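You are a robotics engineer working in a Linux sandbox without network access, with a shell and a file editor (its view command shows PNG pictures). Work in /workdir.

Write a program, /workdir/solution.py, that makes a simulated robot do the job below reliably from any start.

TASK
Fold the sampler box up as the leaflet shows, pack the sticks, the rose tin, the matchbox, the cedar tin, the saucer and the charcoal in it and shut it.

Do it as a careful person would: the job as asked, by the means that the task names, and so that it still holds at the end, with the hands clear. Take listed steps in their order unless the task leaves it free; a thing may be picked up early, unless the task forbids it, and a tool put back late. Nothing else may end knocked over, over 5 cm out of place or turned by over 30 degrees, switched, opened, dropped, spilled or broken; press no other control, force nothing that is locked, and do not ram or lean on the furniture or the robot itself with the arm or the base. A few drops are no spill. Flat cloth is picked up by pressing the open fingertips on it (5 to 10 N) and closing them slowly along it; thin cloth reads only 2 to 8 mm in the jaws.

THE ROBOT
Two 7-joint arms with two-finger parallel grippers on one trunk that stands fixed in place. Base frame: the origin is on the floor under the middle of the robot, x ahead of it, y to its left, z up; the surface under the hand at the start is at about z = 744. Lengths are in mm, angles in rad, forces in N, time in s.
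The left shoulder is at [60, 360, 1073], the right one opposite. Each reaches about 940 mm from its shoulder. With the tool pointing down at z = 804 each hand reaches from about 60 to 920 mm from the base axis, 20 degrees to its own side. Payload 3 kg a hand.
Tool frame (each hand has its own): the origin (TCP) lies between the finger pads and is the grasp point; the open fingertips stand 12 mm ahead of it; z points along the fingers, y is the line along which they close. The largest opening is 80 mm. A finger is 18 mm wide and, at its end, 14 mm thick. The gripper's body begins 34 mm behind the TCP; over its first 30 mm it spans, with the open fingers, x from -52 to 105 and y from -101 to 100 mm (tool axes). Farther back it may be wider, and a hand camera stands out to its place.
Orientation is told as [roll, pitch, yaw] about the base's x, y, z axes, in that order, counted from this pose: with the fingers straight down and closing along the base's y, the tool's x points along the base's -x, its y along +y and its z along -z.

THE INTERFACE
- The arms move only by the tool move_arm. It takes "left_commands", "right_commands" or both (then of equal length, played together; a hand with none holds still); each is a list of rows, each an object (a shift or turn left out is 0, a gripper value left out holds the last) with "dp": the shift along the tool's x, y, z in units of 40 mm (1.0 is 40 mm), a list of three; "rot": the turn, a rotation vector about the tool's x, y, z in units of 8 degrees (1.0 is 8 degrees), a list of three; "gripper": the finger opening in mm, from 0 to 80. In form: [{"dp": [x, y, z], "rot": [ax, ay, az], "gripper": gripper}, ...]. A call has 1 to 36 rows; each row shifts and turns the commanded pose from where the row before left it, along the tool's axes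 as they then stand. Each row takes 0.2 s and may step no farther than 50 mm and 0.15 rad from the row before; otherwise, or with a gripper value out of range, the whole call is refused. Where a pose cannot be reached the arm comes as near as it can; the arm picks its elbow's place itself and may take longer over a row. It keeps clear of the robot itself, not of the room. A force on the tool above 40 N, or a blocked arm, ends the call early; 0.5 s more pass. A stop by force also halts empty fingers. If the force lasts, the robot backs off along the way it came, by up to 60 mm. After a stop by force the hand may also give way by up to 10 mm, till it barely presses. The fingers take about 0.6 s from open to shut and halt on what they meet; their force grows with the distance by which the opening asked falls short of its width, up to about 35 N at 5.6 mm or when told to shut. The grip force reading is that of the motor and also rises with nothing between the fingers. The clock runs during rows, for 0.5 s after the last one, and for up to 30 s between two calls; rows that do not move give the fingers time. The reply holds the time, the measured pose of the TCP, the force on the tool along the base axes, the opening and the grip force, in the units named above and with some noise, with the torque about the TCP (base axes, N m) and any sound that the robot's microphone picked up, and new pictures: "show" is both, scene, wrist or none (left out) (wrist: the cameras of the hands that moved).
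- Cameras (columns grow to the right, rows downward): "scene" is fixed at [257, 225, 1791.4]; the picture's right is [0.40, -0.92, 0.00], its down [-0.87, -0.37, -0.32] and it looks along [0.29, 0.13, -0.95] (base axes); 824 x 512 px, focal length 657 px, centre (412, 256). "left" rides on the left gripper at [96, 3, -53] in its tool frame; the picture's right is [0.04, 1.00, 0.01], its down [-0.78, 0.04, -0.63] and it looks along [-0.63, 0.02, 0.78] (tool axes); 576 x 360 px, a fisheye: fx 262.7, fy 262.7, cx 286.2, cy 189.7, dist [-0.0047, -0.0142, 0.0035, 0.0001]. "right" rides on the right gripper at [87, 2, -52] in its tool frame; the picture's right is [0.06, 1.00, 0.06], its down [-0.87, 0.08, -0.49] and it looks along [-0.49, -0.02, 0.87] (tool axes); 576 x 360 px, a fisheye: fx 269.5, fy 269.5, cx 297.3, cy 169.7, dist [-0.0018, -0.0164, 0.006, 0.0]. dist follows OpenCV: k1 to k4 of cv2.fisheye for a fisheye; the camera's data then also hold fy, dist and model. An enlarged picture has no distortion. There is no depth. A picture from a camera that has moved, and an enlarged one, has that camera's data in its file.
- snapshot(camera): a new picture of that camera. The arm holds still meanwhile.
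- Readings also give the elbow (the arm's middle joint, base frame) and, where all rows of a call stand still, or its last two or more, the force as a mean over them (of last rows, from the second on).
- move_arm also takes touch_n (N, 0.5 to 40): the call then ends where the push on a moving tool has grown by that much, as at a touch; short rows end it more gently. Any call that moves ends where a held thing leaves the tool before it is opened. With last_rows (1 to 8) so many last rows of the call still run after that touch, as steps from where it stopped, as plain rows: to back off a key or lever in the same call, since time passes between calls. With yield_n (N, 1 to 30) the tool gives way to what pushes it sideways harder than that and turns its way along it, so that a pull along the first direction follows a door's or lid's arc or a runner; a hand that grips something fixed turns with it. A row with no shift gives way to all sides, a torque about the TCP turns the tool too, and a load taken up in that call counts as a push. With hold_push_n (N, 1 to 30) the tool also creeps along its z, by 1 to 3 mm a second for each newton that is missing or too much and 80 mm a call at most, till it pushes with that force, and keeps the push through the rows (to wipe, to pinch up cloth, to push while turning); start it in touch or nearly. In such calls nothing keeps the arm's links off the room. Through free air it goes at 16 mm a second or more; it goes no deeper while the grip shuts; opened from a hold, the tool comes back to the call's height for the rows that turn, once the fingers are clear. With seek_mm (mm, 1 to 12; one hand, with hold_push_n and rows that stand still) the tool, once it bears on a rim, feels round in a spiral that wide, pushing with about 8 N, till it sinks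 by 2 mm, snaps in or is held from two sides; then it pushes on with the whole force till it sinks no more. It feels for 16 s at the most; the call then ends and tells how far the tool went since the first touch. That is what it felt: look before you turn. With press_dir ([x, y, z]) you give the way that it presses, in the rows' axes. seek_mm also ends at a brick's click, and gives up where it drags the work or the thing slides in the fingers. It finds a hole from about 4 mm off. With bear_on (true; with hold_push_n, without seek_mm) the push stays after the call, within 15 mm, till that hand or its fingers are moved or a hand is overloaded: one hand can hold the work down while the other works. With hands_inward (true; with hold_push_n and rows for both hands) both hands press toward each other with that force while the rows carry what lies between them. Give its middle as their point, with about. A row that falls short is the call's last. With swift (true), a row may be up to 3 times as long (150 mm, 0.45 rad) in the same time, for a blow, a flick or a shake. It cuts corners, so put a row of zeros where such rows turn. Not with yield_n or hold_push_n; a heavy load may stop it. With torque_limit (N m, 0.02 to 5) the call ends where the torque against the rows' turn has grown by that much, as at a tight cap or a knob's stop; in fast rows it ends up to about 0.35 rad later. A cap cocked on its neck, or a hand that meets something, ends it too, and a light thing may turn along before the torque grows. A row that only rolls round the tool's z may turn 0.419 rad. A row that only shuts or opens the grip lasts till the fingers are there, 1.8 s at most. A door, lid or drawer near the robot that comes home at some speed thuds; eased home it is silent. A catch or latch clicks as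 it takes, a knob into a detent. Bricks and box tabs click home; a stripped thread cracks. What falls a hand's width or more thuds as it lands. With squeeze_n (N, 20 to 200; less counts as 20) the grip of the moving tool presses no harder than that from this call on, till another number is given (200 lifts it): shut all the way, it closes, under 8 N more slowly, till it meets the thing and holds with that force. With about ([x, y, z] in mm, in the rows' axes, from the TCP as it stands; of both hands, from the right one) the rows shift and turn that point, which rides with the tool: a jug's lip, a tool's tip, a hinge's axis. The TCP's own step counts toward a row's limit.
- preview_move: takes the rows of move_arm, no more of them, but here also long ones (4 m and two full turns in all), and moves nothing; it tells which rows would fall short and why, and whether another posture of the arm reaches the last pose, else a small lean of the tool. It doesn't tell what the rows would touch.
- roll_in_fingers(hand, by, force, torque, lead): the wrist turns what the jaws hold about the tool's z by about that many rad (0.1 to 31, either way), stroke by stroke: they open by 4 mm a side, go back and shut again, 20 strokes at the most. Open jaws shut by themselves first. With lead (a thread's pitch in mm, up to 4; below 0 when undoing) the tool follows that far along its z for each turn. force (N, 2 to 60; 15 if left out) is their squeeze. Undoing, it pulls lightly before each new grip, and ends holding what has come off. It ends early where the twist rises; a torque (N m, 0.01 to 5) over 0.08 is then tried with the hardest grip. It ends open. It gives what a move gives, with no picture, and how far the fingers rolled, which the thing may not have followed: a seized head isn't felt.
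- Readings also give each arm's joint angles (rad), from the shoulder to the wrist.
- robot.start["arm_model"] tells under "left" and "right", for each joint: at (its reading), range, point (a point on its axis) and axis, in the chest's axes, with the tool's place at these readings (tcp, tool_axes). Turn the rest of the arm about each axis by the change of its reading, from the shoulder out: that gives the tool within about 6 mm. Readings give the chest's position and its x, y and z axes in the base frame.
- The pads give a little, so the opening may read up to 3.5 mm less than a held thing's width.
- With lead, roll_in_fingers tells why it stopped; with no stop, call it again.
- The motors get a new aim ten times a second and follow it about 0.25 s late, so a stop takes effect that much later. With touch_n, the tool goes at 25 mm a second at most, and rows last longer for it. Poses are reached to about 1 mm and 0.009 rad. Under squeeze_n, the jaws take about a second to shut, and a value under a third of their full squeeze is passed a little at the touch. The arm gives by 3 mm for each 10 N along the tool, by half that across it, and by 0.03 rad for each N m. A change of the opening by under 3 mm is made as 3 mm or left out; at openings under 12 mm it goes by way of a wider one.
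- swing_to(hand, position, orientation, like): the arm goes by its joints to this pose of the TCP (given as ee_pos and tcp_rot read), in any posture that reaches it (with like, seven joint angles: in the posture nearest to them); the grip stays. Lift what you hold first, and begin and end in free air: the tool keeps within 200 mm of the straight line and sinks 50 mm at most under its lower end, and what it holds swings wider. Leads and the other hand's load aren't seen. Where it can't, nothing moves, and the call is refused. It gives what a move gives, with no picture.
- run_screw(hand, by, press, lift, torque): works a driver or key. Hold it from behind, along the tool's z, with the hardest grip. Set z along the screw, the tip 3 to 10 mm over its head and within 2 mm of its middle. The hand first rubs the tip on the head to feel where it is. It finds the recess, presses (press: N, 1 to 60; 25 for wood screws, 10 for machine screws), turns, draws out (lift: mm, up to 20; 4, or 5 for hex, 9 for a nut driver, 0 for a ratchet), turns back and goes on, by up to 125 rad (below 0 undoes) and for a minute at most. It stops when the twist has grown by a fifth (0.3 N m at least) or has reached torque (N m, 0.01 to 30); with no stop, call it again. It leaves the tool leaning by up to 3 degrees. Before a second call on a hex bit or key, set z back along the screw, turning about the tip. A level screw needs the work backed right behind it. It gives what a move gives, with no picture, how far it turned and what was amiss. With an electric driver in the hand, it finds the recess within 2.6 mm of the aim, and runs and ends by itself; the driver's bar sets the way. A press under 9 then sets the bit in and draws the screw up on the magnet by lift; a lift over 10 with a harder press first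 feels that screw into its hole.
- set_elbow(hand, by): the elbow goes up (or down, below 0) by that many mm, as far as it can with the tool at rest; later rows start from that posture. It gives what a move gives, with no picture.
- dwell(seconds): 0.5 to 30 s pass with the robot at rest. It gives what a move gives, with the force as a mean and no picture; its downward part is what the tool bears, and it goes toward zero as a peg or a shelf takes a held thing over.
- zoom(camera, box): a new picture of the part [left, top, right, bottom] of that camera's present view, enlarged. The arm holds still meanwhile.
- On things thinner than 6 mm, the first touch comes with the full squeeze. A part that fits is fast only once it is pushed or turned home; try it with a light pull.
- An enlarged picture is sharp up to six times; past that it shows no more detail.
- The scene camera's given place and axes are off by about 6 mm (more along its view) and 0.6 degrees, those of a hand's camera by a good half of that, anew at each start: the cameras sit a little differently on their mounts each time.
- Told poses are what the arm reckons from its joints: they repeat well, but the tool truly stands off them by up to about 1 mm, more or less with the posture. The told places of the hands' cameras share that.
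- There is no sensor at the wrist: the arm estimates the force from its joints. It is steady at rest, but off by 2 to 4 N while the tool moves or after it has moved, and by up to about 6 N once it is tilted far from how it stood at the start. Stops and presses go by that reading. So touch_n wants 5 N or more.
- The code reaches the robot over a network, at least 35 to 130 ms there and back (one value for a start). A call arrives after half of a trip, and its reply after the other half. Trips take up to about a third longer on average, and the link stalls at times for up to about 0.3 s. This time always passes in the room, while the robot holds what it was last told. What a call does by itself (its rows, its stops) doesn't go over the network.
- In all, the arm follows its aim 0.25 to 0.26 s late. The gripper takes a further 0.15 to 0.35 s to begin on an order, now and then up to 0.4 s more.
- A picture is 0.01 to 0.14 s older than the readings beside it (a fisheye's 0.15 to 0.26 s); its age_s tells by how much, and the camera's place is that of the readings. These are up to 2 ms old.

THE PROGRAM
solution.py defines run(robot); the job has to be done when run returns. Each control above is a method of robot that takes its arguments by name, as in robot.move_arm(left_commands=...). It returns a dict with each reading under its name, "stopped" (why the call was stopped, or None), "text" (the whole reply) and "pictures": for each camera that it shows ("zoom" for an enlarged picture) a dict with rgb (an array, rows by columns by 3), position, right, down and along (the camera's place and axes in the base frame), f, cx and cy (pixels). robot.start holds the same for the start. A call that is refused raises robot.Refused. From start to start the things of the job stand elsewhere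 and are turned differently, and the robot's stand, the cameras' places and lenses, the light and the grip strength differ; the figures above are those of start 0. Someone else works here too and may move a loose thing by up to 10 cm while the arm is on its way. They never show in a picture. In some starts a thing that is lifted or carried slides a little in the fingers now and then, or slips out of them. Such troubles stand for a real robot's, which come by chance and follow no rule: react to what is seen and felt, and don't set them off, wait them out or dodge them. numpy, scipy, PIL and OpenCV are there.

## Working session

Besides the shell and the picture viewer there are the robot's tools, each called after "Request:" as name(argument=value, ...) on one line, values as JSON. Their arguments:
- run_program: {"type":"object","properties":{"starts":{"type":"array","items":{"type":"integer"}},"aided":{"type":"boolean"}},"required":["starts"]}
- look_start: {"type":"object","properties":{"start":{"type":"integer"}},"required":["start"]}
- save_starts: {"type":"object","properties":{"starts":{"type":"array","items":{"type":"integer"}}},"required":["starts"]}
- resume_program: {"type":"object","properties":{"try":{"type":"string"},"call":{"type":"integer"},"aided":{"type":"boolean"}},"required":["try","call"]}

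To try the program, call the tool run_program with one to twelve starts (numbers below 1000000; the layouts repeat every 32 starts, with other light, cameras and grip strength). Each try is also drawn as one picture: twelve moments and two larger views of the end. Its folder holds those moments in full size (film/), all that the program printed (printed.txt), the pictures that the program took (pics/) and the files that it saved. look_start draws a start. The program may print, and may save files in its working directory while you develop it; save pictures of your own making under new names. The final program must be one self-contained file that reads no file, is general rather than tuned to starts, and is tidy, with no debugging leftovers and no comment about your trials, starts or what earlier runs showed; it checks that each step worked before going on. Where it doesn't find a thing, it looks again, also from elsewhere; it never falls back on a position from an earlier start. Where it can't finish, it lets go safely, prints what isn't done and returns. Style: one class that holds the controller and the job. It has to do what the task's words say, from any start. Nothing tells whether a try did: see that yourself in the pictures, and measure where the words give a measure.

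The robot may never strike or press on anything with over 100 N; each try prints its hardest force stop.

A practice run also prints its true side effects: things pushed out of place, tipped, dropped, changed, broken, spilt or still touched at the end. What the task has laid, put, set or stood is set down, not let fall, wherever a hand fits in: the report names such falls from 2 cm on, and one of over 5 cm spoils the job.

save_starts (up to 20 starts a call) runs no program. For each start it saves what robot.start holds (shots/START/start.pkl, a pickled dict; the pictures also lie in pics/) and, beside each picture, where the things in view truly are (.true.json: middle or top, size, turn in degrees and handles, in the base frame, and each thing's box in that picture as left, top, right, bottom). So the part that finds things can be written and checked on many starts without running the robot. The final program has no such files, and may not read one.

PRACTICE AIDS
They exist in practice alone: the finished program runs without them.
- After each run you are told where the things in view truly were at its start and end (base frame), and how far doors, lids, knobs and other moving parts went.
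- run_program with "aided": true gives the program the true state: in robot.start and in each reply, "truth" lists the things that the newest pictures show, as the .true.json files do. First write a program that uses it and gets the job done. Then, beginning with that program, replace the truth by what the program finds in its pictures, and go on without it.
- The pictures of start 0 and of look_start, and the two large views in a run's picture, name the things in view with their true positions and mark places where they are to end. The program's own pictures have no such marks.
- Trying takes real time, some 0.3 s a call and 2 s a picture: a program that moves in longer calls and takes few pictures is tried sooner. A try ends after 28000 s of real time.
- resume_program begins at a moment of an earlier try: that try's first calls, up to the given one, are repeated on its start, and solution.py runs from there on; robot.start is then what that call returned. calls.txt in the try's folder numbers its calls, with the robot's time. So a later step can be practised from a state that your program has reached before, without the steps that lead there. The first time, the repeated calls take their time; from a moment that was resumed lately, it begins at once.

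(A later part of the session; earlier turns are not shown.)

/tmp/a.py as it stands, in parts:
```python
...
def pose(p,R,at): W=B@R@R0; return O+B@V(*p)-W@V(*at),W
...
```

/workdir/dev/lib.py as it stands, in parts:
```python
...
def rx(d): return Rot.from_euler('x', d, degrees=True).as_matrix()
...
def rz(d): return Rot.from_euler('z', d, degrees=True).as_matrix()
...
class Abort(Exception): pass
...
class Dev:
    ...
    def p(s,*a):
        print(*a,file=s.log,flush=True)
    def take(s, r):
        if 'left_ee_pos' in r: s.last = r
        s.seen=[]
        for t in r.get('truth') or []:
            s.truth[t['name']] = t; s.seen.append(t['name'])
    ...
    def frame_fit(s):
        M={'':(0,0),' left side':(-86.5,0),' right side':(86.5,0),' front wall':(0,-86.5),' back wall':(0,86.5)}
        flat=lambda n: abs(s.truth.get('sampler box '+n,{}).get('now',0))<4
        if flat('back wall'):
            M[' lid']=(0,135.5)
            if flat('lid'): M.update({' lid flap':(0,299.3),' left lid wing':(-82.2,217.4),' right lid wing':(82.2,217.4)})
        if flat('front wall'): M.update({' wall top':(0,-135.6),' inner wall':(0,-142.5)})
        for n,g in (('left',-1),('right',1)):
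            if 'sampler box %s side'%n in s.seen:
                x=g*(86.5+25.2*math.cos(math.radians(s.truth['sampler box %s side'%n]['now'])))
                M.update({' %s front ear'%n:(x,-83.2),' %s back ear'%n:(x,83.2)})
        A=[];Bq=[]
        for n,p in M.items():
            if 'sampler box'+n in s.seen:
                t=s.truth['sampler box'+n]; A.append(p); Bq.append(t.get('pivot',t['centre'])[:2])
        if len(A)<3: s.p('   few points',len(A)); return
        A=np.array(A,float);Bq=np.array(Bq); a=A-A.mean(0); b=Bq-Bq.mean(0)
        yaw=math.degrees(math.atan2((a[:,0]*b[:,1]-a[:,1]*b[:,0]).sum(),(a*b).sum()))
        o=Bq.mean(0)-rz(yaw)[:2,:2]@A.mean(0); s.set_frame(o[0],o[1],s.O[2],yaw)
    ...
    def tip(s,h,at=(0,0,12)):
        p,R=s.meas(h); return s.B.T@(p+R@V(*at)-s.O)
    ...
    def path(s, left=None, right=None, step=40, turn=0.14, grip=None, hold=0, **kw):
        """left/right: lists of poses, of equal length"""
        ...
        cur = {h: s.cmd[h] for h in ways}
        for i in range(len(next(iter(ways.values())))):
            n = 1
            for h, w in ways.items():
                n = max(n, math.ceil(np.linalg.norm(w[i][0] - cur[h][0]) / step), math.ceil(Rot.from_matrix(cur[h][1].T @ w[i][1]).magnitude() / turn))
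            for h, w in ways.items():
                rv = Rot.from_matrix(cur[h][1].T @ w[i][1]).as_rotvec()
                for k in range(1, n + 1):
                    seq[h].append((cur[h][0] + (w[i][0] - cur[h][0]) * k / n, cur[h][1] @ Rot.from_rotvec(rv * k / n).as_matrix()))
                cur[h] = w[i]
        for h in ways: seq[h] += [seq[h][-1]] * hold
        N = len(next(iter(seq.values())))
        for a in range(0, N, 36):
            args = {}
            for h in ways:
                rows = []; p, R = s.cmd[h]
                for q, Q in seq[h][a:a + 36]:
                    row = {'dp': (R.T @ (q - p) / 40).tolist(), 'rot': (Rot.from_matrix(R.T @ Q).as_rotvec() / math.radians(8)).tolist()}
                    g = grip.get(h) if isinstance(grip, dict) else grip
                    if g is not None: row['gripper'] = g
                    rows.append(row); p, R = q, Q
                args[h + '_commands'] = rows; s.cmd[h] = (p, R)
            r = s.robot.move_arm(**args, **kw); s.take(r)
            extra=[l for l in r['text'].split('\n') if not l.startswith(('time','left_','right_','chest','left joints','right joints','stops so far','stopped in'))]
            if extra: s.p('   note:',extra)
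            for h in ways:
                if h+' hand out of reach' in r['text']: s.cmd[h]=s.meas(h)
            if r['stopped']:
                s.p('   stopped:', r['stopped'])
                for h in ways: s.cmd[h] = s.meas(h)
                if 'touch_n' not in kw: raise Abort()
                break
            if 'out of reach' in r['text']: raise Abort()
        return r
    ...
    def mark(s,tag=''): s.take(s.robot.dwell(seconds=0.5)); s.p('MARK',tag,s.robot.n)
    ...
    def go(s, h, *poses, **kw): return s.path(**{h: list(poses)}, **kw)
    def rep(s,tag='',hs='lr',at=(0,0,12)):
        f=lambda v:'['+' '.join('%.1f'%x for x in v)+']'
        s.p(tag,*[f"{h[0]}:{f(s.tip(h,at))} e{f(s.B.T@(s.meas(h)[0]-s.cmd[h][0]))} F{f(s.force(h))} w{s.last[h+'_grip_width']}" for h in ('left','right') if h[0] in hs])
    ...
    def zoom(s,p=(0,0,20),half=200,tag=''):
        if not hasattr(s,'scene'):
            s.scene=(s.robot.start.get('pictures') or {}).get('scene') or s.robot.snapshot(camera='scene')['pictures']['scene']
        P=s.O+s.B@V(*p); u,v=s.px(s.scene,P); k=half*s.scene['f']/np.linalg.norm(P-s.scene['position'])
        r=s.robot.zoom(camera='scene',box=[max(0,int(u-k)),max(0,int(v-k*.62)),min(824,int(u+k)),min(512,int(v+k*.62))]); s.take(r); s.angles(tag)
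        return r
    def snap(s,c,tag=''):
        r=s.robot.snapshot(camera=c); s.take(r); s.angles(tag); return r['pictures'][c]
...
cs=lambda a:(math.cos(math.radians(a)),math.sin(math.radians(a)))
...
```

View /workdir/out/a.png

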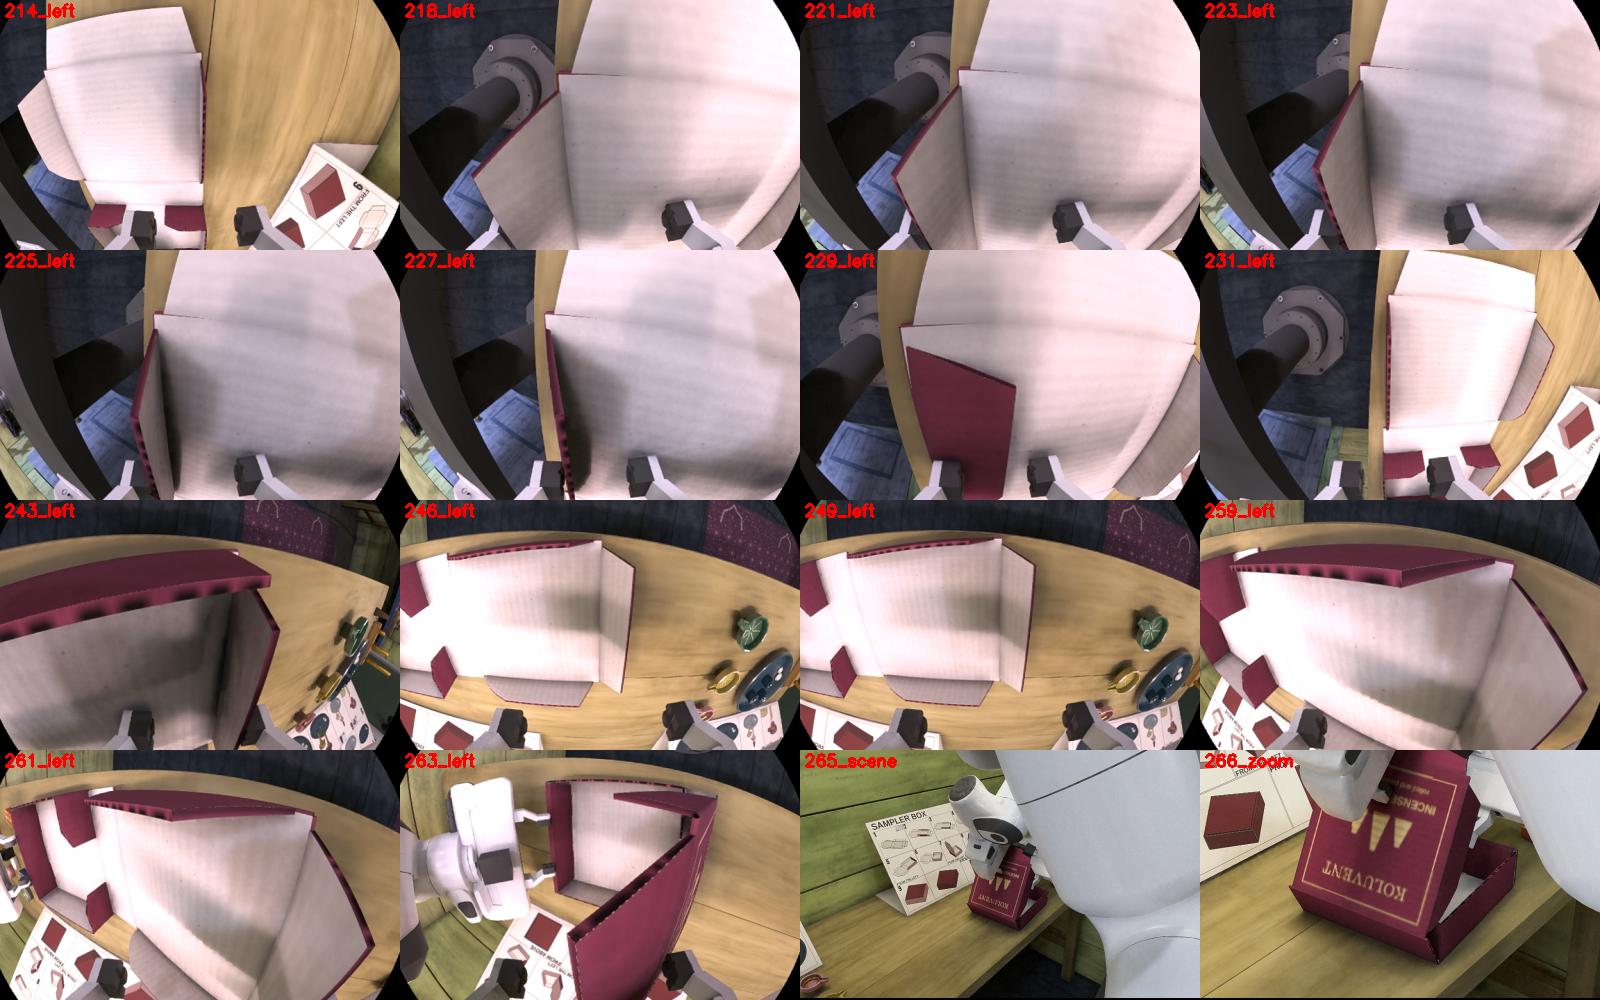

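```bash
cd /workdir
cat > dev/m.py <<'EOF'
def main(d,robot):
    H=lambda y,z,l=42:d.pose((0,y,z),rx(l)@rz(90),(9,0,12))
    d.go('right',H(-84,90),grip=60); d.go('right',H(-84,56),step=15); d.go('right',H(-84,47),step=2,hold=1)
    P=lambda y,z,l,w=80:d.pose((0,y,z),rx(-l),(0,w/2,12))
    A=lambda a,r,l:P(86.5+r*cs(a)[0],1.5+r*cs(a)[1],l)
    C=lambda b,f,s,l,w=80,n=1.5:P(86.5+49*cs(b)[0]+s*cs(f)[0]+n*cs(f)[1],1.5+49*cs(b)[1]+s*cs(f)[1]-n*cs(f)[0],l,w)
    F=lambda b,f,l:C(b,f,176,l,n=-15)
    d.go('left',P(340,120,30),grip=80); d.go('left',P(335,28,30),step=20)
    d.go('left',F(1,4,30),step=8); d.rep('touch','l'); d.snap('left')
    d.go('left',F(8,14,33),F(20,30,35),F(36,50,35),F(52,70,35),F(68,90,35),F(82,110,38),F(89,122,40),F(90,130,42),step=30); d.snap('left')
    d.go('left',F(82,110,40),F(68,90,40),F(52,70,40),F(36,50,40),F(18,27,40),step=30); d.snap('left')
    d.go('left',A(29,196,40),step=20); d.snap('left')
    d.go('left',A(45,195,40),A(60,194,40),A(75,188,40),C(70,94,132,40),step=25); d.snap('left')
    d.go('left',C(82,110,126,40),C(89,122,124,40),C(90,135,123,42),C(90,140,122,42),step=20); d.snap('left')
    d.go('right',H(-86,54),step=2); d.go('right',H(-110,62),H(-230,130)); d.snap('left')
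    d.go('left',C(90,146,122,20),C(90,152,122,0),C(90,156,122,-10),step=15); d.snap('left'); d.frame_fit(); d.zoom((0,0,50),160); d.mark('156')
    y,z=d.tip('left',(0,40,12))[1:]; s=math.hypot(y-86.5,z-50.5); d.p('s',s)
    for w in (70,60,52,45):
        d.go('left',C(90,158,s,-14,w),grip=w,step=3,hold=1); d.snap('left')
    for f in (162,166,169):
        d.go('left',C(90,f,s,f-180-(2*(f-180)+36),45),step=3); d.rep('f','l',at=(0,-22.5,12)); d.snap('left')
    d.go('left',C(90,171,s,-10,60),grip=60,step=3); d.go('left',C(90,176,s,3,60),C(90,181,s,3,60),step=3,hold=1); d.rep('down','l'); d.snap('left'); d.mark('down')
    d.go('left',C(90,176,s,3,60),step=3,hold=1); d.snap('left')
    d.go('left',P(-30,100,3),step=5); d.snap('left'); d.zoom((0,0,50),160); d.take(robot.dwell(seconds=20)); d.go('left',P(200,160,20)); d.snap('left'); d.zoom((0,0,50),160)
EOF
dev/mk dev/m.py 054_start19 210
```

```text
(no output)
```

Request:
resume_program(try="054_start19", call=210, aided=true)

```text
start 19: the program ran to its end; ended at 262 s after 10 calls; force stops 0; side effects: sampler roll is still touched; sampler flap is still touched; picture: runs/055_start19/film.png
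truly, at the start (base frame, mm): sampler box middle [532.0, -71.0, 739.0], turned -15.0 degrees; sticks middle [502.0, -563.0, 748.0], turned -30.0 degrees; sampler box inside top [532.0, -69.0, 741.0], turned -15.0 degrees; rose tin middle [621.0, -540.0, 749.0], turned 9.0 degrees; matchbox middle [433.0, -312.0, 746.0], turned 71.0 degrees; cedar tin middle [674.0, -407.0, 749.0], turned 176.0 degrees; saucer middle [564.0, -416.0, 746.0], turned -179.0 degrees; charcoal middle [598.0, -337.0, 748.0], turned -97.0 degrees; sampler box left side middle [424.0, -41.0, 739.0], turned to 0.0 degrees (shut 90.0, open 0.0); sampler box left back ear middle [454.0, 65.0, 739.0], turned to 0.0 degrees (shut 90.0, open 0.0); sampler box back wall middle [561.0, 37.0, 739.0], turned to -0.0 degrees (shut 90.0, open 0.0); sampler box left front ear middle [395.0, -150.0, 739.0], turned to -0.0 degrees (shut 90.0, open 0.0); sampler box front wall middle [502.0, -178.0, 739.0], turned to -0.0 degrees (shut 90.0, open 0.0); sampler box right side middle [639.0, -100.0, 739.0], turned to 0.0 degrees (shut 90.0, open 0.0); sampler box right back ear middle [668.0, 7.0, 739.0], turned to 0.0 degrees (shut 90.0, open 0.0); sampler box wall top middle [495.0, -205.0, 739.0], turned to -0.0 degrees (shut 90.0, open 0.0)
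truly, at the end (base frame, mm): sampler box middle [496.0, -62.0, 739.0], turned 0.0 degrees; sticks middle [502.0, -563.0, 748.0], turned -30.0 degrees; sampler box inside top [496.0, -61.0, 741.0], turned 0.0 degrees; rose tin middle [621.0, -540.0, 749.0], turned 9.0 degrees; matchbox middle [433.0, -312.0, 746.0], turned 71.0 degrees; cedar tin middle [674.0, -407.0, 749.0], turned 176.0 degrees; saucer middle [564.0, -416.0, 746.0], turned -179.0 degrees; sampler box wall top middle [497.0, -146.0, 789.0], turned to 82.8 degrees (shut 90.0, open 0.0); sampler box inner wall middle [497.0, -142.0, 765.0], turned to 96.3 degrees (shut 90.0, open 0.0); sampler box front wall middle [497.0, -149.0, 764.0], turned to 89.5 degrees (shut 90.0, open 0.0); sampler box lid flap middle [496.0, -58.0, 925.0], turned to 69.7 degrees (shut 90.0, open 0.0); sampler box right front ear middle [555.0, -145.0, 764.0], turned to 89.6 degrees (shut 90.0, open 0.0); sampler box left front ear middle [439.0, -146.0, 764.0], turned to 89.6 degrees (shut 90.0, open 0.0); sampler box right side middle [583.0, -62.0, 764.0], turned to 88.9 degrees (shut 90.0, open 0.0); sampler box left side middle [409.0, -63.0, 764.0], turned to 88.9 degrees (shut 90.0, open 0.0); sampler box lid middle [496.0, 1.0, 857.0], turned to 48.1 degrees (shut 90.0, open 0.0)
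truly, parts that move: sampler box left side turns from 90 (shut) to 0 (open) degrees: 0 at the start, 0 to 88.9 on the way, 88.9 at the end; sampler box left back ear turns from 90 (shut) to 0 (open) degrees: 0 at the start, 0 to 85.2 on the way, 85.2 at the end; sampler box back wall turns from 90 (shut) to 0 (open) degrees: -0 at the start, -0 to -0 on the way, -0 at the end; sampler box left front ear turns from 90 (shut) to 0 (open) degrees: -0 at the start, -0 to 89.6 on the way, 89.6 at the end; sampler box front wall turns from 90 (shut) to 0 (open) degrees: -0 at the start, -0 to 90.3 on the way, 89.5 at the end; sampler box right side turns from 90 (shut) to 0 (open) degrees: 0 at the start, 0 to 89 on the way, 88.9 at the end; sampler box right back ear turns from 90 (shut) to 0 (open) degrees: 0 at the start, 0 to 0 on the way, 0 at the end; sampler box wall top turns from 90 (shut) to 0 (open) degrees: -0 at the start, -0 to 83.5 on the way, 82.8 at the end
```

```bash
cd /workdir && P=25 W=360 HIDE="FW|IW|WT|LFE|RFE|LS|RS|LBE|RBE" dev/s 5 | tail -40
```

```text
runs/055_start19
touch l:[0.2 274.8 50.0] e[0.2 -0.6 0.4] F[0.3 -0.4 -2.3] w79.9
   >>  FLAP=56 LID=4 LW=90 RW=91 box[-0.4  0.6  1. ] yaw0.0 tilt0
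   note: ['left hand out of reach, approached as far as the arm can: row 18 (row 18: the arm would meet the other arm; short by 11.0 mm and 0.017 rad)']
ABORT l:[-0.2 -39.6 223.0] e[0.0 0.0 0.0] F[1.5 0.1 -1.7] w79.9 r:[1.1 -77.6 58.2] e[1.1 -0.4 5.2] F[-1.3 0.0 18.5] w60.5
   q l [-0.215, 0.436, 1.025, 2.196, 0.548, 0.283, 0.187]
   q r [-2.114, -0.508, 2.414, 2.381, 1.621, 0.993, -2.588]
   >>  FLAP=70 LID=48 box[-0.4  0.6  1. ] yaw0.0 tilt0
```

View /workdir/out/a.png

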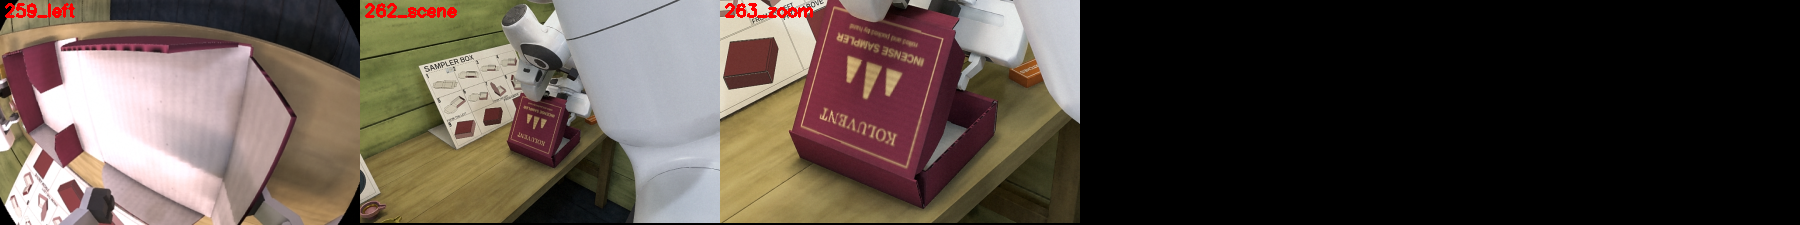

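```bash
cd /workdir && python3 - <<'EOF'
s=open('dev/m.py').read()
s=s.replace("F=lambda b,f,l:C(b,f,176,l,n=-15)","F=lambda b,f,l:C(b,f,176+min(f,60)/10,l,n=-15-min(f,60)/10)")
s=s.replace("F(82,110,38),F(89,122,40),F(90,130,42),step=30","F(82,110,42),step=30").replace("d.go('left',F(82,110,40),F(68,90,40)","d.go('left',F(68,90,40)")
open('dev/m.py','w').write(s)
EOF
dev/mk dev/m.py 054_start19 210
```

```text
(no output)
```

Request:
resume_program(try="054_start19", call=210, aided=true)

```text
start 19: the program ran to its end; ended at 318 s after 52 calls; force stops 0; side effects: none; picture: runs/056_start19/film.png
truly, at the start (base frame, mm): sampler box middle [532.0, -71.0, 739.0], turned -15.0 degrees; sticks middle [502.0, -563.0, 748.0], turned -30.0 degrees; sampler box inside top [532.0, -69.0, 741.0], turned -15.0 degrees; rose tin middle [621.0, -540.0, 749.0], turned 9.0 degrees; matchbox middle [433.0, -312.0, 746.0], turned 71.0 degrees; cedar tin middle [674.0, -407.0, 749.0], turned 176.0 degrees; saucer middle [564.0, -416.0, 746.0], turned -179.0 degrees; charcoal middle [598.0, -337.0, 748.0], turned -97.0 degrees; sampler box left side middle [424.0, -41.0, 739.0], turned to 0.0 degrees (shut 90.0, open 0.0); sampler box left back ear middle [454.0, 65.0, 739.0], turned to 0.0 degrees (shut 90.0, open 0.0); sampler box back wall middle [561.0, 37.0, 739.0], turned to -0.0 degrees (shut 90.0, open 0.0); sampler box left front ear middle [395.0, -150.0, 739.0], turned to -0.0 degrees (shut 90.0, open 0.0); sampler box front wall middle [502.0, -178.0, 739.0], turned to -0.0 degrees (shut 90.0, open 0.0); sampler box right side middle [639.0, -100.0, 739.0], turned to 0.0 degrees (shut 90.0, open 0.0); sampler box right back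 ear middle [668.0, 7.0, 739.0], turned to 0.0 degrees (shut 90.0, open 0.0); sampler box wall top middle [495.0, -205.0, 739.0], turned to -0.0 degrees (shut 90.0, open 0.0)
truly, at the end (base frame, mm): sampler box middle [497.0, -63.0, 739.0], turned 0.0 degrees; sticks middle [502.0, -563.0, 748.0], turned -30.0 degrees; sampler box inside top [497.0, -61.0, 741.0], turned 0.0 degrees; rose tin middle [621.0, -540.0, 749.0], turned 9.0 degrees; matchbox middle [433.0, -312.0, 746.0], turned 71.0 degrees; cedar tin middle [674.0, -407.0, 749.0], turned 176.0 degrees; saucer middle [564.0, -416.0, 746.0], turned -179.0 degrees; charcoal middle [598.0, -337.0, 748.0], turned -97.0 degrees; sampler box lid middle [495.0, 147.0, 784.0], turned to 5.4 degrees (shut 90.0, open 0.0); sampler box right lid wing middle [577.0, 143.0, 803.0], turned to 90.9 degrees (shut 90.0, open 0.0); sampler box left lid wing middle [413.0, 142.0, 803.0], turned to 90.1 degrees (shut 90.0, open 0.0); sampler box lid flap middle [494.0, 228.0, 833.0], turned to 50.3 degrees (shut 90.0, open 0.0); sampler box wall top middle [497.0, -146.0, 789.0], turned to 82.9 degrees (shut 90.0, open 0.0); sampler box back wall middle [496.0, 48.0, 746.0], turned to 16.6 degrees (shut 90.0, open 0.0); sampler box front wall middle [497.0, -149.0, 764.0], turned to 89.4 degrees (shut 90.0, open 0.0); sampler box right back ear middle [555.0, 23.0, 764.0], turned to 85.1 degrees (shut 90.0, open 0.0)
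truly, parts that move: sampler box left side turns from 90 (shut) to 0 (open) degrees: 0 at the start, 0 to 88.9 on the way, 88.9 at the end; sampler box left back ear turns from 90 (shut) to 0 (open) degrees: 0 at the start, 0 to 85.3 on the way, 85.2 at the end; sampler box back wall turns from 90 (shut) to 0 (open) degrees: -0 at the start, -0 to 16.6 on the way, 16.6 at the end; sampler box left front ear turns from 90 (shut) to 0 (open) degrees: -0 at the start, -0 to 89.6 on the way, 89.6 at the end; sampler box front wall turns from 90 (shut) to 0 (open) degrees: -0 at the start, -0 to 89.6 on the way, 89.4 at the end; sampler box right side turns from 90 (shut) to 0 (open) degrees: 0 at the start, 0 to 89 on the way, 88.9 at the end; sampler box right back ear turns from 90 (shut) to 0 (open) degrees: 0 at the start, 0 to 85.1 on the way, 85.1 at the end; sampler box wall top turns from 90 (shut) to 0 (open) degrees: -0 at the start, -0 to 82.9 on the way, 82.9 at the end
```

```bash
cd /workdir && P=25 W=360 HIDE="FW|IW|WT|LFE|RFE|LS|RS|LBE|RBE" dev/s 5 | tail -40
```

```text
runs/056_start19
touch l:[0.1 275.8 50.4] e[0.1 0.1 0.4] F[0.7 -0.3 -2.7] w79.9
   >>  FLAP=56 LID=4 RW=91 box[-0.4  0.6  1. ] yaw0.0 tilt0
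   >>  FLAP=78 LID=31 box[-0.4  0.6  1. ] yaw0.0 tilt0
   >>  FLAP=50 LID=5 box[-0.4  0.6  1. ] yaw0.0 tilt0
   >>  FLAP=50 LID=5 RW=91 box[-0.4  0.6  1. ] yaw0.0 tilt0
   >>  box[-0.4  0.6  1. ] yaw0.0 tilt0
   >>  box[-0.4  0.6  1. ] yaw0.0 tilt0
   >>  box[-0.4 -0.4  1. ] yaw0.0 tilt0
   >>  box[-0.4 -0.4  1. ] yaw0.0 tilt0
   >>  box[-0.4 -0.5  1. ] yaw0.0 tilt0
MARK 156 235
s 122.53112355438087
   >>  box[-0.4 -0.5  1. ] yaw0.0 tilt0
   >>  box[-0.4 -0.5  1. ] yaw0.0 tilt0
   >>  box[-0.4 -0.5  1. ] yaw0.0 tilt0
   >>  box[-0.4 -0.5  1. ] yaw0.0 tilt0
f l:[0.2 -72.5 76.4] e[0.1 -0.1 0.4] F[-2.0 1.0 0.9] w45.0
   >>  box[-0.4 -0.5  1. ] yaw0.0 tilt0
f l:[-0.2 -73.6 64.8] e[-0.2 0.1 0.1] F[-1.1 0.4 0.1] w45.0
   >>  box[-0.4 -0.5  1. ] yaw0.0 tilt0
f l:[0.7 -74.4 57.2] e[0.7 -0.2 0.9] F[-0.6 0.8 1.8] w45.0
   >>  box[ 0.6 -0.5  1. ] yaw0.0 tilt0
down l:[0.8 -65.8 51.9] e[0.8 0.2 0.5] F[-0.4 1.3 0.0] w59.8
   >>  box[ 0.6 -0.5  1. ] yaw0.0 tilt0
MARK down 253
   >>  box[ 0.6 -0.5  1. ] yaw0.0 tilt0
   >>  box[ 0.6 -0.5  1. ] yaw0.0 tilt0
   >>  box[ 0.6 -0.5  1. ] yaw0.0 tilt0
   >>  BW=17 FLAP=50 LID=5 LW=90 RW=91 box[ 0.6 -0.5  1. ] yaw0.0 tilt0
   >>  BW=17 FLAP=50 LID=5 LW=90 RW=91 box[ 0.6 -0.5  1. ] yaw0.0 tilt0
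```

View /workdir/out/a.png

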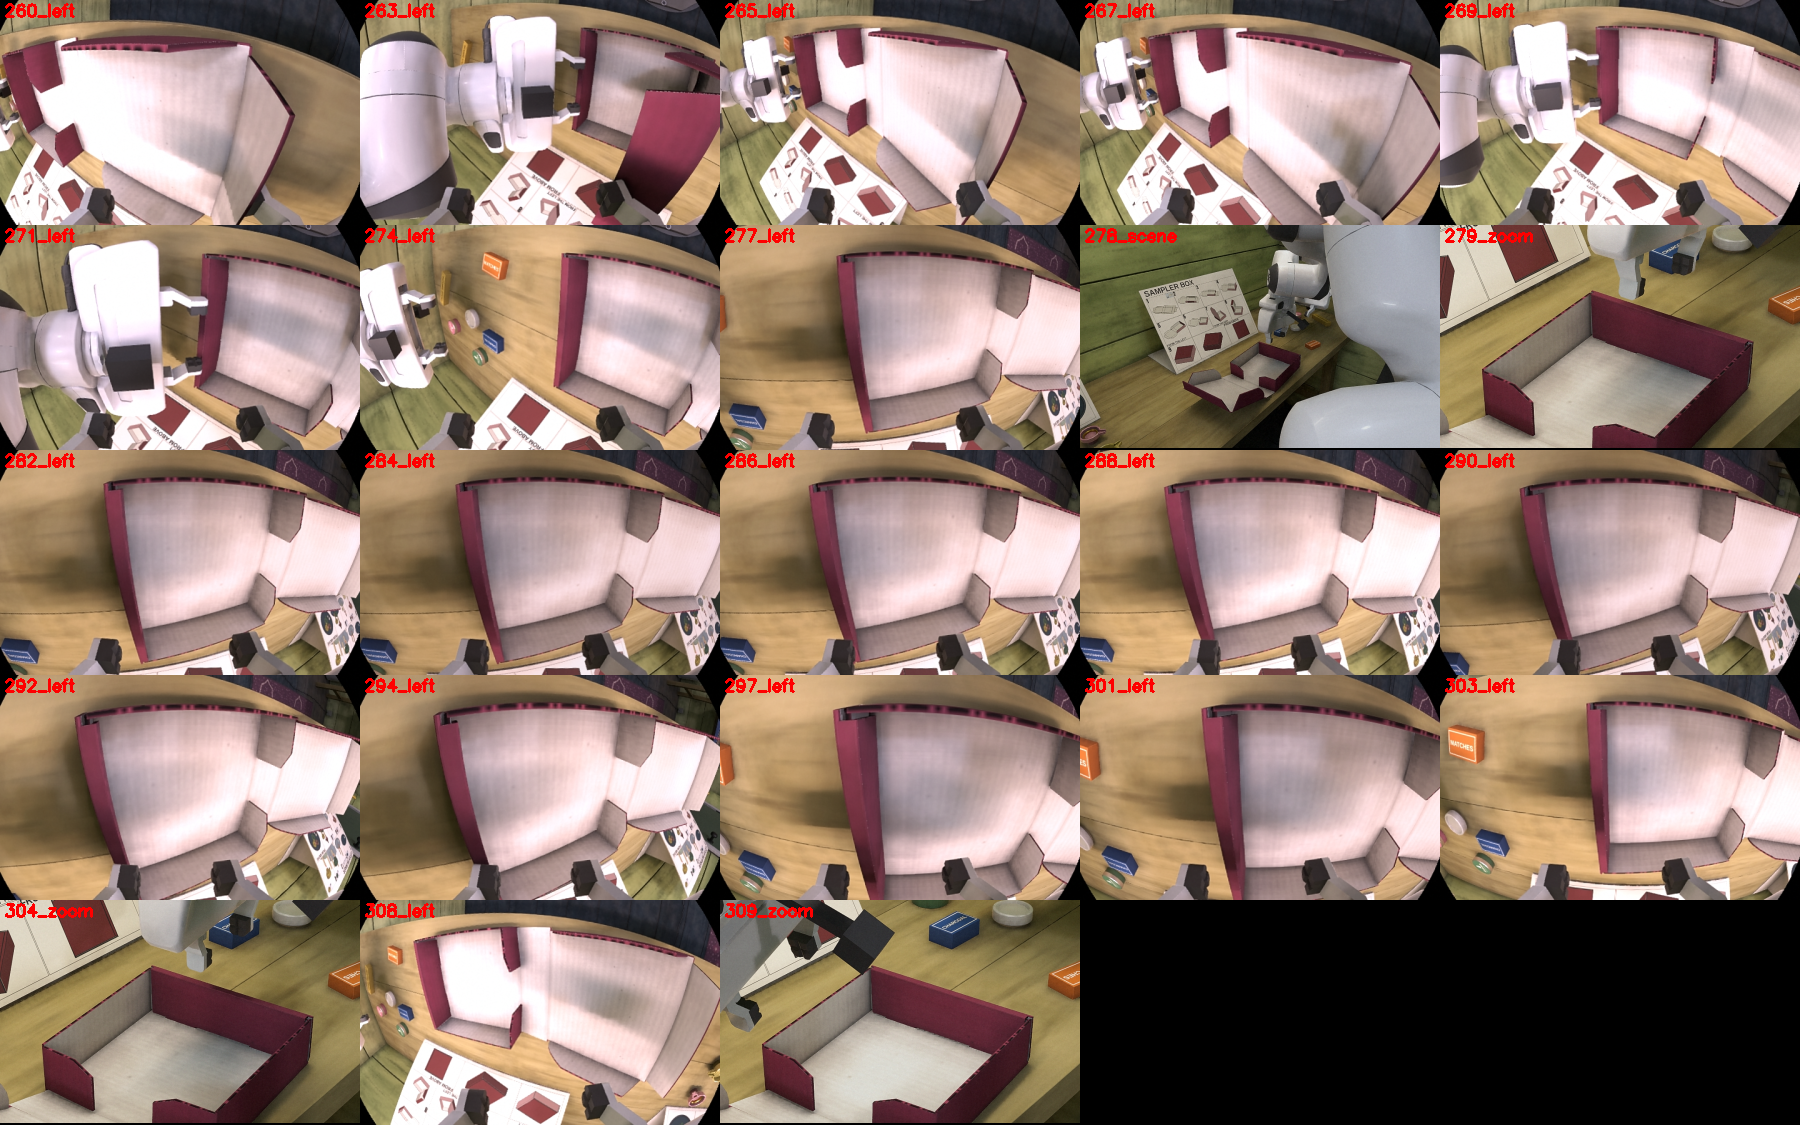

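```bash
cd /workdir && python3 - <<'EOF'
s=open('dev/lib.py').read()
s=s.replace("seq[h].append((cur[h][0] + (w[i][0] - cur[h][0]) * k / n, cur[h][1] @ Rot.from_rotvec(rv * k / n).as_matrix()))",
"seq[h].append((cur[h][0] + (w[i][0] - cur[h][0]) * k / n, cur[h][1] @ Rot.from_rotvec(rv * k / n).as_matrix())+((w[i][2] if len(cur[h])<3 else cur[h][2]+(w[i][2]-cur[h][2])*k/n,) if len(w[i])>2 else ()))")
s=s.replace("for q, Q in seq[h][a:a + 36]:","for q, Q, *gg in seq[h][a:a + 36]:").replace("if g is not None: row['gripper'] = g","if gg: g=float(gg[0])\n                    if g is not None: row['gripper'] = g")
open('dev/lib.py','w').write(s)
s=open('dev/m.py').read()
a=s.index("    F=lambda"); b=s.index("    d.go('right',H(-86,54)")
s=s[:a]+'''    def F(b,f,l,w,s=176,n=-15,o=14): return d.pose((0,86.5+49*cs(b)[0]+s*cs(f)[0]+n*cs(f)[1],1.5+49*cs(b)[1]+s*cs(f)[1]-n*cs(f)[0]),rx(-l),(0,-w/2-o,12))+(w,)
    d.go('left',P(365,120,25,14),grip=14); d.go('left',F(1,5,25,14,s=205),step=20)
    d.go('left',F(1,5,25,14),step=8); d.rep('touch','l'); d.snap('left')
    d.go('left',F(8,14,30,14),F(20,30,35,14),F(36,50,35,25),step=30); d.snap('left')
    d.go('left',F(52,70,35,40),F(68,90,38,50,o=11),F(82,110,40,60,o=5),step=30); d.snap('left')
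    d.go('left',C(89,125,122,42,64)+(64,),C(90,140,122,42)+(80,),step=15); d.snap('left')
'''+s[b:]
open('dev/m.py','w').write(s)
EOF
dev/mk dev/m.py 054_start19 210
```

```text
(no output)
```

Request:
resume_program(try="054_start19", call=210, aided=true)

```text
start 19: the program ran to its end; ended at 274 s after 25 calls; force stops 0; side effects: sampler flap is still touched; picture: runs/057_start19/film.png
truly, at the start (base frame, mm): sampler box middle [532.0, -71.0, 739.0], turned -15.0 degrees; sticks middle [502.0, -563.0, 748.0], turned -30.0 degrees; sampler box inside top [532.0, -69.0, 741.0], turned -15.0 degrees; rose tin middle [621.0, -540.0, 749.0], turned 9.0 degrees; matchbox middle [433.0, -312.0, 746.0], turned 71.0 degrees; cedar tin middle [674.0, -407.0, 749.0], turned 176.0 degrees; saucer middle [564.0, -416.0, 746.0], turned -179.0 degrees; charcoal middle [598.0, -337.0, 748.0], turned -97.0 degrees; sampler box left side middle [424.0, -41.0, 739.0], turned to 0.0 degrees (shut 90.0, open 0.0); sampler box left back ear middle [454.0, 65.0, 739.0], turned to 0.0 degrees (shut 90.0, open 0.0); sampler box back wall middle [561.0, 37.0, 739.0], turned to -0.0 degrees (shut 90.0, open 0.0); sampler box left front ear middle [395.0, -150.0, 739.0], turned to -0.0 degrees (shut 90.0, open 0.0); sampler box front wall middle [502.0, -178.0, 739.0], turned to -0.0 degrees (shut 90.0, open 0.0); sampler box right side middle [639.0, -100.0, 739.0], turned to 0.0 degrees (shut 90.0, open 0.0); sampler box right back ear middle [668.0, 7.0, 739.0], turned to 0.0 degrees (shut 90.0, open 0.0); sampler box wall top middle [495.0, -205.0, 739.0], turned to -0.0 degrees (shut 90.0, open 0.0)
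truly, at the end (base frame, mm): sampler box middle [495.0, -70.0, 739.0], turned 0.0 degrees; sticks middle [502.0, -563.0, 748.0], turned -30.0 degrees; rose tin middle [621.0, -540.0, 749.0], turned 9.0 degrees; matchbox middle [433.0, -312.0, 746.0], turned 71.0 degrees; cedar tin middle [674.0, -407.0, 749.0], turned 176.0 degrees; saucer middle [564.0, -416.0, 746.0], turned -179.0 degrees; charcoal middle [598.0, -337.0, 748.0], turned -97.0 degrees; sampler box lid flap middle [495.0, -146.0, 822.0], turned to 87.7 degrees (shut 90.0, open 0.0); sampler box wall top middle [495.0, -154.0, 789.0], turned to 82.9 degrees (shut 90.0, open 0.0); sampler box lid middle [495.0, -61.0, 814.0], turned to 71.1 degrees (shut 90.0, open 0.0); sampler box inner wall middle [495.0, -150.0, 765.0], turned to 96.2 degrees (shut 90.0, open 0.0); sampler box front wall middle [495.0, -157.0, 764.0], turned to 89.5 degrees (shut 90.0, open 0.0); sampler box left front ear middle [437.0, -154.0, 764.0], turned to 89.6 degrees (shut 90.0, open 0.0); sampler box right lid wing middle [577.0, -70.0, 797.0], turned to 90.9 degrees (shut 90.0, open 0.0); sampler box left lid wing middle [413.0, -71.0, 797.0], turned to 90.1 degrees (shut 90.0, open 0.0); sampler box right side middle [582.0, -70.0, 764.0], turned to 88.9 degrees (shut 90.0, open 0.0)
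truly, parts that move: sampler box left side turns from 90 (shut) to 0 (open) degrees: 0 at the start, 0 to 88.9 on the way, 88.9 at the end; sampler box left back ear turns from 90 (shut) to 0 (open) degrees: 0 at the start, 0 to 0 on the way, 0 at the end; sampler box back wall turns from 90 (shut) to 0 (open) degrees: -0 at the start, -0 to -0 on the way, -0 at the end; sampler box left front ear turns from 90 (shut) to 0 (open) degrees: -0 at the start, -0 to 89.7 on the way, 89.6 at the end; sampler box front wall turns from 90 (shut) to 0 (open) degrees: -0 at the start, -0 to 90 on the way, 89.5 at the end; sampler box right side turns from 90 (shut) to 0 (open) degrees: 0 at the start, 0 to 89 on the way, 88.9 at the end; sampler box right back ear turns from 90 (shut) to 0 (open) degrees: 0 at the start, 0 to 85 on the way, 85 at the end; sampler box wall top turns from 90 (shut) to 0 (open) degrees: -0 at the start, -0 to 82.9 on the way, 82.9 at the end
```

```bash
cd /workdir && P=25 W=320 HIDE="FW|IW|WT|LFE|RFE|LS|RS|LBE|RBE" dev/s 6 | tail -40
```

```text
runs/057_start19
touch l:[0.0 328.9 24.6] e[0.1 0.4 0.9] F[0.7 2.7 -2.2] w14.4
   >>  FLAP=65 LID=3 RW=91 box[-0.4  0.6  1. ] yaw0.0 tilt0
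   >>  FLAP=64 LID=17 box[-0.4  0.6  1. ] yaw0.0 tilt0
   >>  FLAP=73 LID=31 LW=90 RW=91 box[-0.4  0.6  1. ] yaw0.0 tilt0
   >>  FLAP=56 LID=49 LW=90 RW=91 box[-0.4  0.6  2. ] yaw0.0 tilt1
   >>  FLAP=56 LID=47 LW=90 RW=91 box[-0.4 -5.4  1. ] yaw0.0 tilt0
   >>  FLAP=60 LID=63 RW=91 box[ -0.5 -11.4   1. ] yaw0.0 tilt0
   >>  FLAP=60 LID=63 RW=91 box[ 0.3 16.   1. ] yaw0.0 tilt0
MARK 156 231
s 97.81730607723507
   >>  FLAP=70 LID=65 RW=91 box[ 0.3 14.   1. ] yaw0.0 tilt0
   stopped: stopped in row 3 (left hand): the held thing left the tool; the commanded pose is now the measured one
ABORT l:[0.1 -32.3 82.2] e[0.0 0.0 0.0] F[-0.4 1.0 1.0] w58.3 r:[0.9 -196.5 134.9] e[-0.1 -0.5 -1.1] F[1.3 2.0 -0.6] w60.5
   q l [0.866, 0.719, 0.01, 1.616, -0.194, 1.005, 0.998]
   q r [-2.173, -0.272, 2.1, 2.473, 1.194, 1.087, -2.553]
   >>  FLAP=88 LID=71 RW=91 box[-0.6 20.   1. ] yaw0.0 tilt0
```

View /workdir/out/a.png

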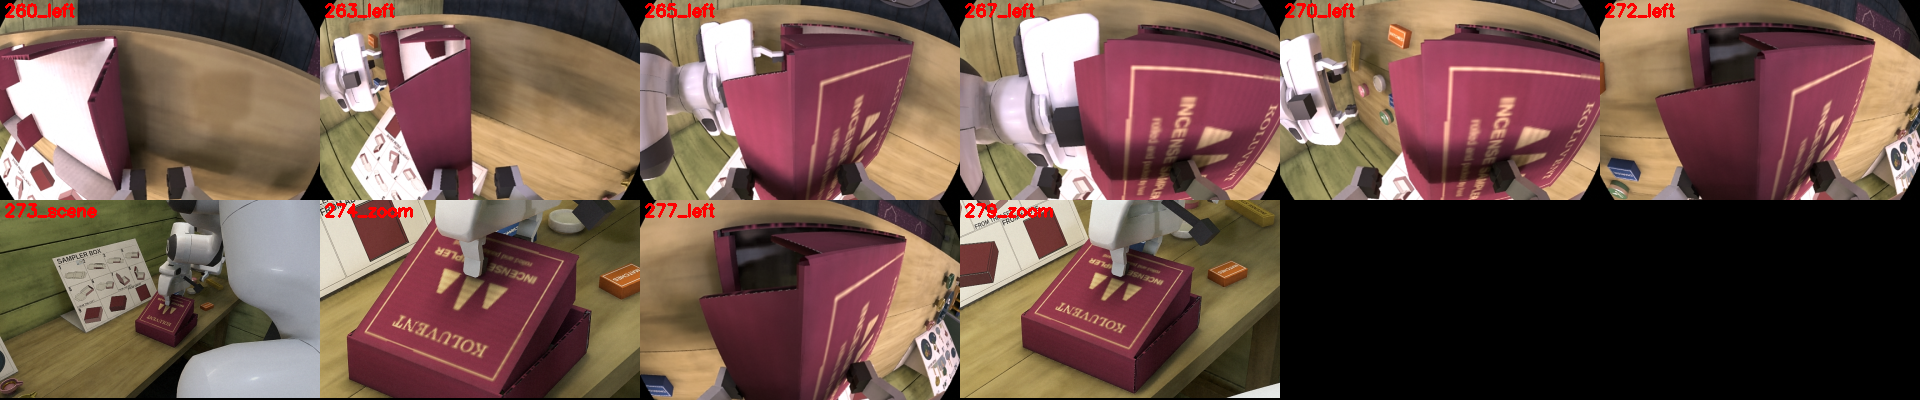

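```bash
cd /workdir && python3 - <<'EOF'
s=open('dev/lib.py').read()
s=s.replace("flat=lambda n: abs(","flat=lambda n: 'sampler box '+n in s.seen and abs(")
s=s.replace("if 'touch_n' not in kw: raise Abort()","if 'left the tool' in r['stopped']: return s.path(**{h:w[-1:] for h,w in ways.items()},step=step,turn=turn,grip=grip,hold=hold,**kw)\n                if 'touch_n' not in kw: raise Abort()")
open('dev/lib.py','w').write(s)
s=open('dev/m.py').read(); open('dev/lid1.py','w').write(s)
EOF
cat > dev/m.py <<'EOF'
def main(d,robot):
    P=lambda y,z,l,w=80:d.pose((0,y,z),rx(-l),(0,w/2,12))
    C=lambda b,f,s,l,w=80,n=1.5:P(86.5+49*cs(b)[0]+s*cs(f)[0]+n*cs(f)[1],1.5+49*cs(b)[1]+s*cs(f)[1]-n*cs(f)[0],l,w)
    d.snap('left'); d.frame_fit(); d.snap('left')
    y,z=d.tip('left',(0,40,12))[1:]; s=math.hypot(y-86.5,z-50.5); d.p('s',s)
    W=(159-s)/cs(36)[0]
    for w in np.linspace(80,W,5)[1:]:
        d.go('left',C(90,158,s,-14,w),grip=w,step=3,hold=1); d.rep('w','l',at=(0,-w/2,12)); d.snap('left')
    for f,l in ((162,-18),(166,-19),(169,-18)):
        d.go('left',C(90,f,s,l,W),step=3); d.rep('f','l',at=(0,-W/2,12)); d.snap('left')
    d.go('left',C(90,171,s,-10,W+15),grip=W+15,step=3); d.go('left',C(90,176,s,3,W+15),C(90,182,s,3,W+15),step=3,hold=1); d.rep('down','l'); d.snap('left'); d.mark('down')
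    d.go('left',C(90,176,s,3,W+15),step=3,hold=1); d.snap('left')
    d.go('left',P(-30,100,3),step=5); d.snap('left'); d.zoom((0,0,50),160); d.take(robot.dwell(seconds=30)); d.go('left',P(200,160,20)); d.snap('left'); d.zoom((0,0,50),160)
EOF
dev/mk dev/m.py 057_start19 231
```

```text
(no output)
```

Request:
resume_program(try="057_start19", call=231, aided=true)

```text
start 19: the program crashed; ended at 282 s after 17 calls; force stops 0; side effects: sampler lid is still touched; sampler flap is still touched; picture: runs/058_start19/film.png
truly, at the start (base frame, mm): sampler box middle [532.0, -71.0, 739.0], turned -15.0 degrees; sticks middle [502.0, -563.0, 748.0], turned -30.0 degrees; sampler box inside top [532.0, -69.0, 741.0], turned -15.0 degrees; rose tin middle [621.0, -540.0, 749.0], turned 9.0 degrees; matchbox middle [433.0, -312.0, 746.0], turned 71.0 degrees; cedar tin middle [674.0, -407.0, 749.0], turned 176.0 degrees; saucer middle [564.0, -416.0, 746.0], turned -179.0 degrees; charcoal middle [598.0, -337.0, 748.0], turned -97.0 degrees; sampler box left side middle [424.0, -41.0, 739.0], turned to 0.0 degrees (shut 90.0, open 0.0); sampler box left back ear middle [454.0, 65.0, 739.0], turned to 0.0 degrees (shut 90.0, open 0.0); sampler box back wall middle [561.0, 37.0, 739.0], turned to -0.0 degrees (shut 90.0, open 0.0); sampler box left front ear middle [395.0, -150.0, 739.0], turned to -0.0 degrees (shut 90.0, open 0.0); sampler box front wall middle [502.0, -178.0, 739.0], turned to -0.0 degrees (shut 90.0, open 0.0); sampler box right side middle [639.0, -100.0, 739.0], turned to 0.0 degrees (shut 90.0, open 0.0); sampler box right back ear middle [668.0, 7.0, 739.0], turned to 0.0 degrees (shut 90.0, open 0.0);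 sampler box wall top middle [495.0, -205.0, 739.0], turned to -0.0 degrees (shut 90.0, open 0.0)
truly, at the end (base frame, mm): sampler box middle [495.0, -74.0, 739.0], turned 0.0 degrees; sticks middle [502.0, -563.0, 748.0], turned -30.0 degrees; rose tin middle [621.0, -540.0, 749.0], turned 9.0 degrees; matchbox middle [433.0, -312.0, 746.0], turned 71.0 degrees; saucer middle [564.0, -416.0, 746.0], turned -179.0 degrees; charcoal middle [598.0, -337.0, 748.0], turned -97.0 degrees; sampler box lid flap middle [495.0, -161.0, 814.0], turned to 55.8 degrees (shut 90.0, open 0.0); sampler box wall top middle [495.0, -158.0, 789.0], turned to 82.9 degrees (shut 90.0, open 0.0); sampler box inner wall middle [495.0, -154.0, 765.0], turned to 96.2 degrees (shut 90.0, open 0.0); sampler box front wall middle [495.0, -161.0, 764.0], turned to 89.5 degrees (shut 90.0, open 0.0); sampler box lid middle [495.0, -67.0, 808.0], turned to 75.4 degrees (shut 90.0, open 0.0); sampler box left front ear middle [438.0, -157.0, 764.0], turned to 89.6 degrees (shut 90.0, open 0.0); sampler box right lid wing middle [577.0, -75.0, 790.0], turned to 90.9 degrees (shut 90.0, open 0.0); sampler box left lid wing middle [414.0, -75.0, 790.0], turned to 90.1 degrees (shut 90.0, open 0.0); sampler box right side middle [582.0, -74.0, 764.0], turned to 88.9 degrees (shut 90.0, open 0.0); sampler box left side middle [409.0, -74.0, 764.0], turned to 88.9 degrees (shut 90.0, open 0.0)
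truly, parts that move: sampler box left side turns from 90 (shut) to 0 (open) degrees: 0 at the start, 0 to 88.9 on the way, 88.9 at the end; sampler box left back ear turns from 90 (shut) to 0 (open) degrees: 0 at the start, 0 to 0 on the way, 0 at the end; sampler box back wall turns from 90 (shut) to 0 (open) degrees: -0 at the start, -0 to -0 on the way, -0 at the end; sampler box left front ear turns from 90 (shut) to 0 (open) degrees: -0 at the start, -0 to 89.6 on the way, 89.6 at the end; sampler box front wall turns from 90 (shut) to 0 (open) degrees: -0 at the start, -0 to 90 on the way, 89.5 at the end; sampler box right side turns from 90 (shut) to 0 (open) degrees: 0 at the start, 0 to 89 on the way, 88.9 at the end; sampler box right back ear turns from 90 (shut) to 0 (open) degrees: 0 at the start, 0 to 85 on the way, 85 at the end; sampler box wall top turns from 90 (shut) to 0 (open) degrees: -0 at the start, -0 to 82.9 on the way, 82.9 at the end
Traceback (most recent call last):
  File "solution.py", line 29, in run
    try: main(d,robot)
         ~~~~^^^^^^^^^
  File "solution.py", line 292, in main
    d.go('left',C(90,171,s,-10,W+15),grip=W+15,step=3); d.go('left',C(90,176,s,3,W+15),C(90,182,s,3,W+15),step=3,hold=1); d.rep('down','l'); d.snap('left'); d.mark('down')
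    ~~~~^^^^^^^^^^^^^^^^^^^^^^^^^^^^^^^^^^^^^^^^^^^^^^
  File "solution.py", line 130, in go
    def go(s, h, *poses, **kw): return s.path(**{h: list(poses)}, **kw)
                                       ~~~~~~^^^^^^^^^^^^^^^^^^^^^^^^^^
  File "solution.py", line 107, in path
    r = s.robot.move_arm(**args, **kw); s.take(r)
  File "solution.py", line 20, in g
    return f(**kw)
Refused: 90.59868381535837 is not a number from 0 to 80
```

```bash
cd /workdir && P=6 W=500 HIDE="FW|IW|WT|LFE|RFE|LS|RS" dev/s 3 | tail -40
```

```text
runs/058_start19
   >>  FLAP=60 LID=63 RW=91 box[ 0.3 16.   1. ] yaw0.0 tilt0
   few points 2
   >>  FLAP=60 LID=63 RW=91 box[ 0.3 16.   1. ] yaw0.0 tilt0
s 97.83938004099679
w l:[0.8 -79.3 70.8] e[1.0 0.6 1.8] F[0.7 0.5 3.5] w79.9
   >>  FLAP=57 LID=69 RW=91 box[ 0.3 16.   1. ] yaw0.0 tilt0
w l:[0.8 -78.9 70.8] e[1.0 -0.0 1.5] F[0.5 0.4 3.7] w79.9
   >>  FLAP=57 LID=69 RW=91 box[ 0.3 16.   1. ] yaw0.0 tilt0
w l:[0.8 -77.5 71.9] e[0.9 0.2 2.5] F[-0.1 1.4 3.6] w79.2
   >>  FLAP=59 LID=68 RW=91 box[-0.7 16.   1. ] yaw0.0 tilt0
w l:[0.8 -76.0 73.0] e[0.9 0.5 3.5] F[0.0 1.3 5.3] w78.5
   >>  FLAP=61 LID=68 RW=91 box[-0.7 16.   1. ] yaw0.0 tilt0
f l:[0.8 -76.9 61.3] e[0.9 0.6 3.1] F[-1.1 1.2 6.0] w78.5
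   >>  FLAP=61 LID=71 RW=91 box[-0.7 16.   1. ] yaw0.0 tilt0
f l:[0.8 -78.6 54.2] e[0.8 0.3 4.0] F[-1.0 1.1 7.2] w79.2
   >>  FLAP=58 LID=74 LW=90 RW=91 box[-0.7 16.   1. ] yaw0.0 tilt0
f l:[0.7 -79.6 51.6] e[0.7 0.6 5.6] F[-0.2 0.6 11.0] w79.9
   >>  FLAP=56 LID=75 LW=90 RW=91 box[-0.7 16.   1. ] yaw0.0 tilt0
           ~~~~~~~~~~~~^^
Refused: 90.59868381535837 is not a number from 0 to 80
```

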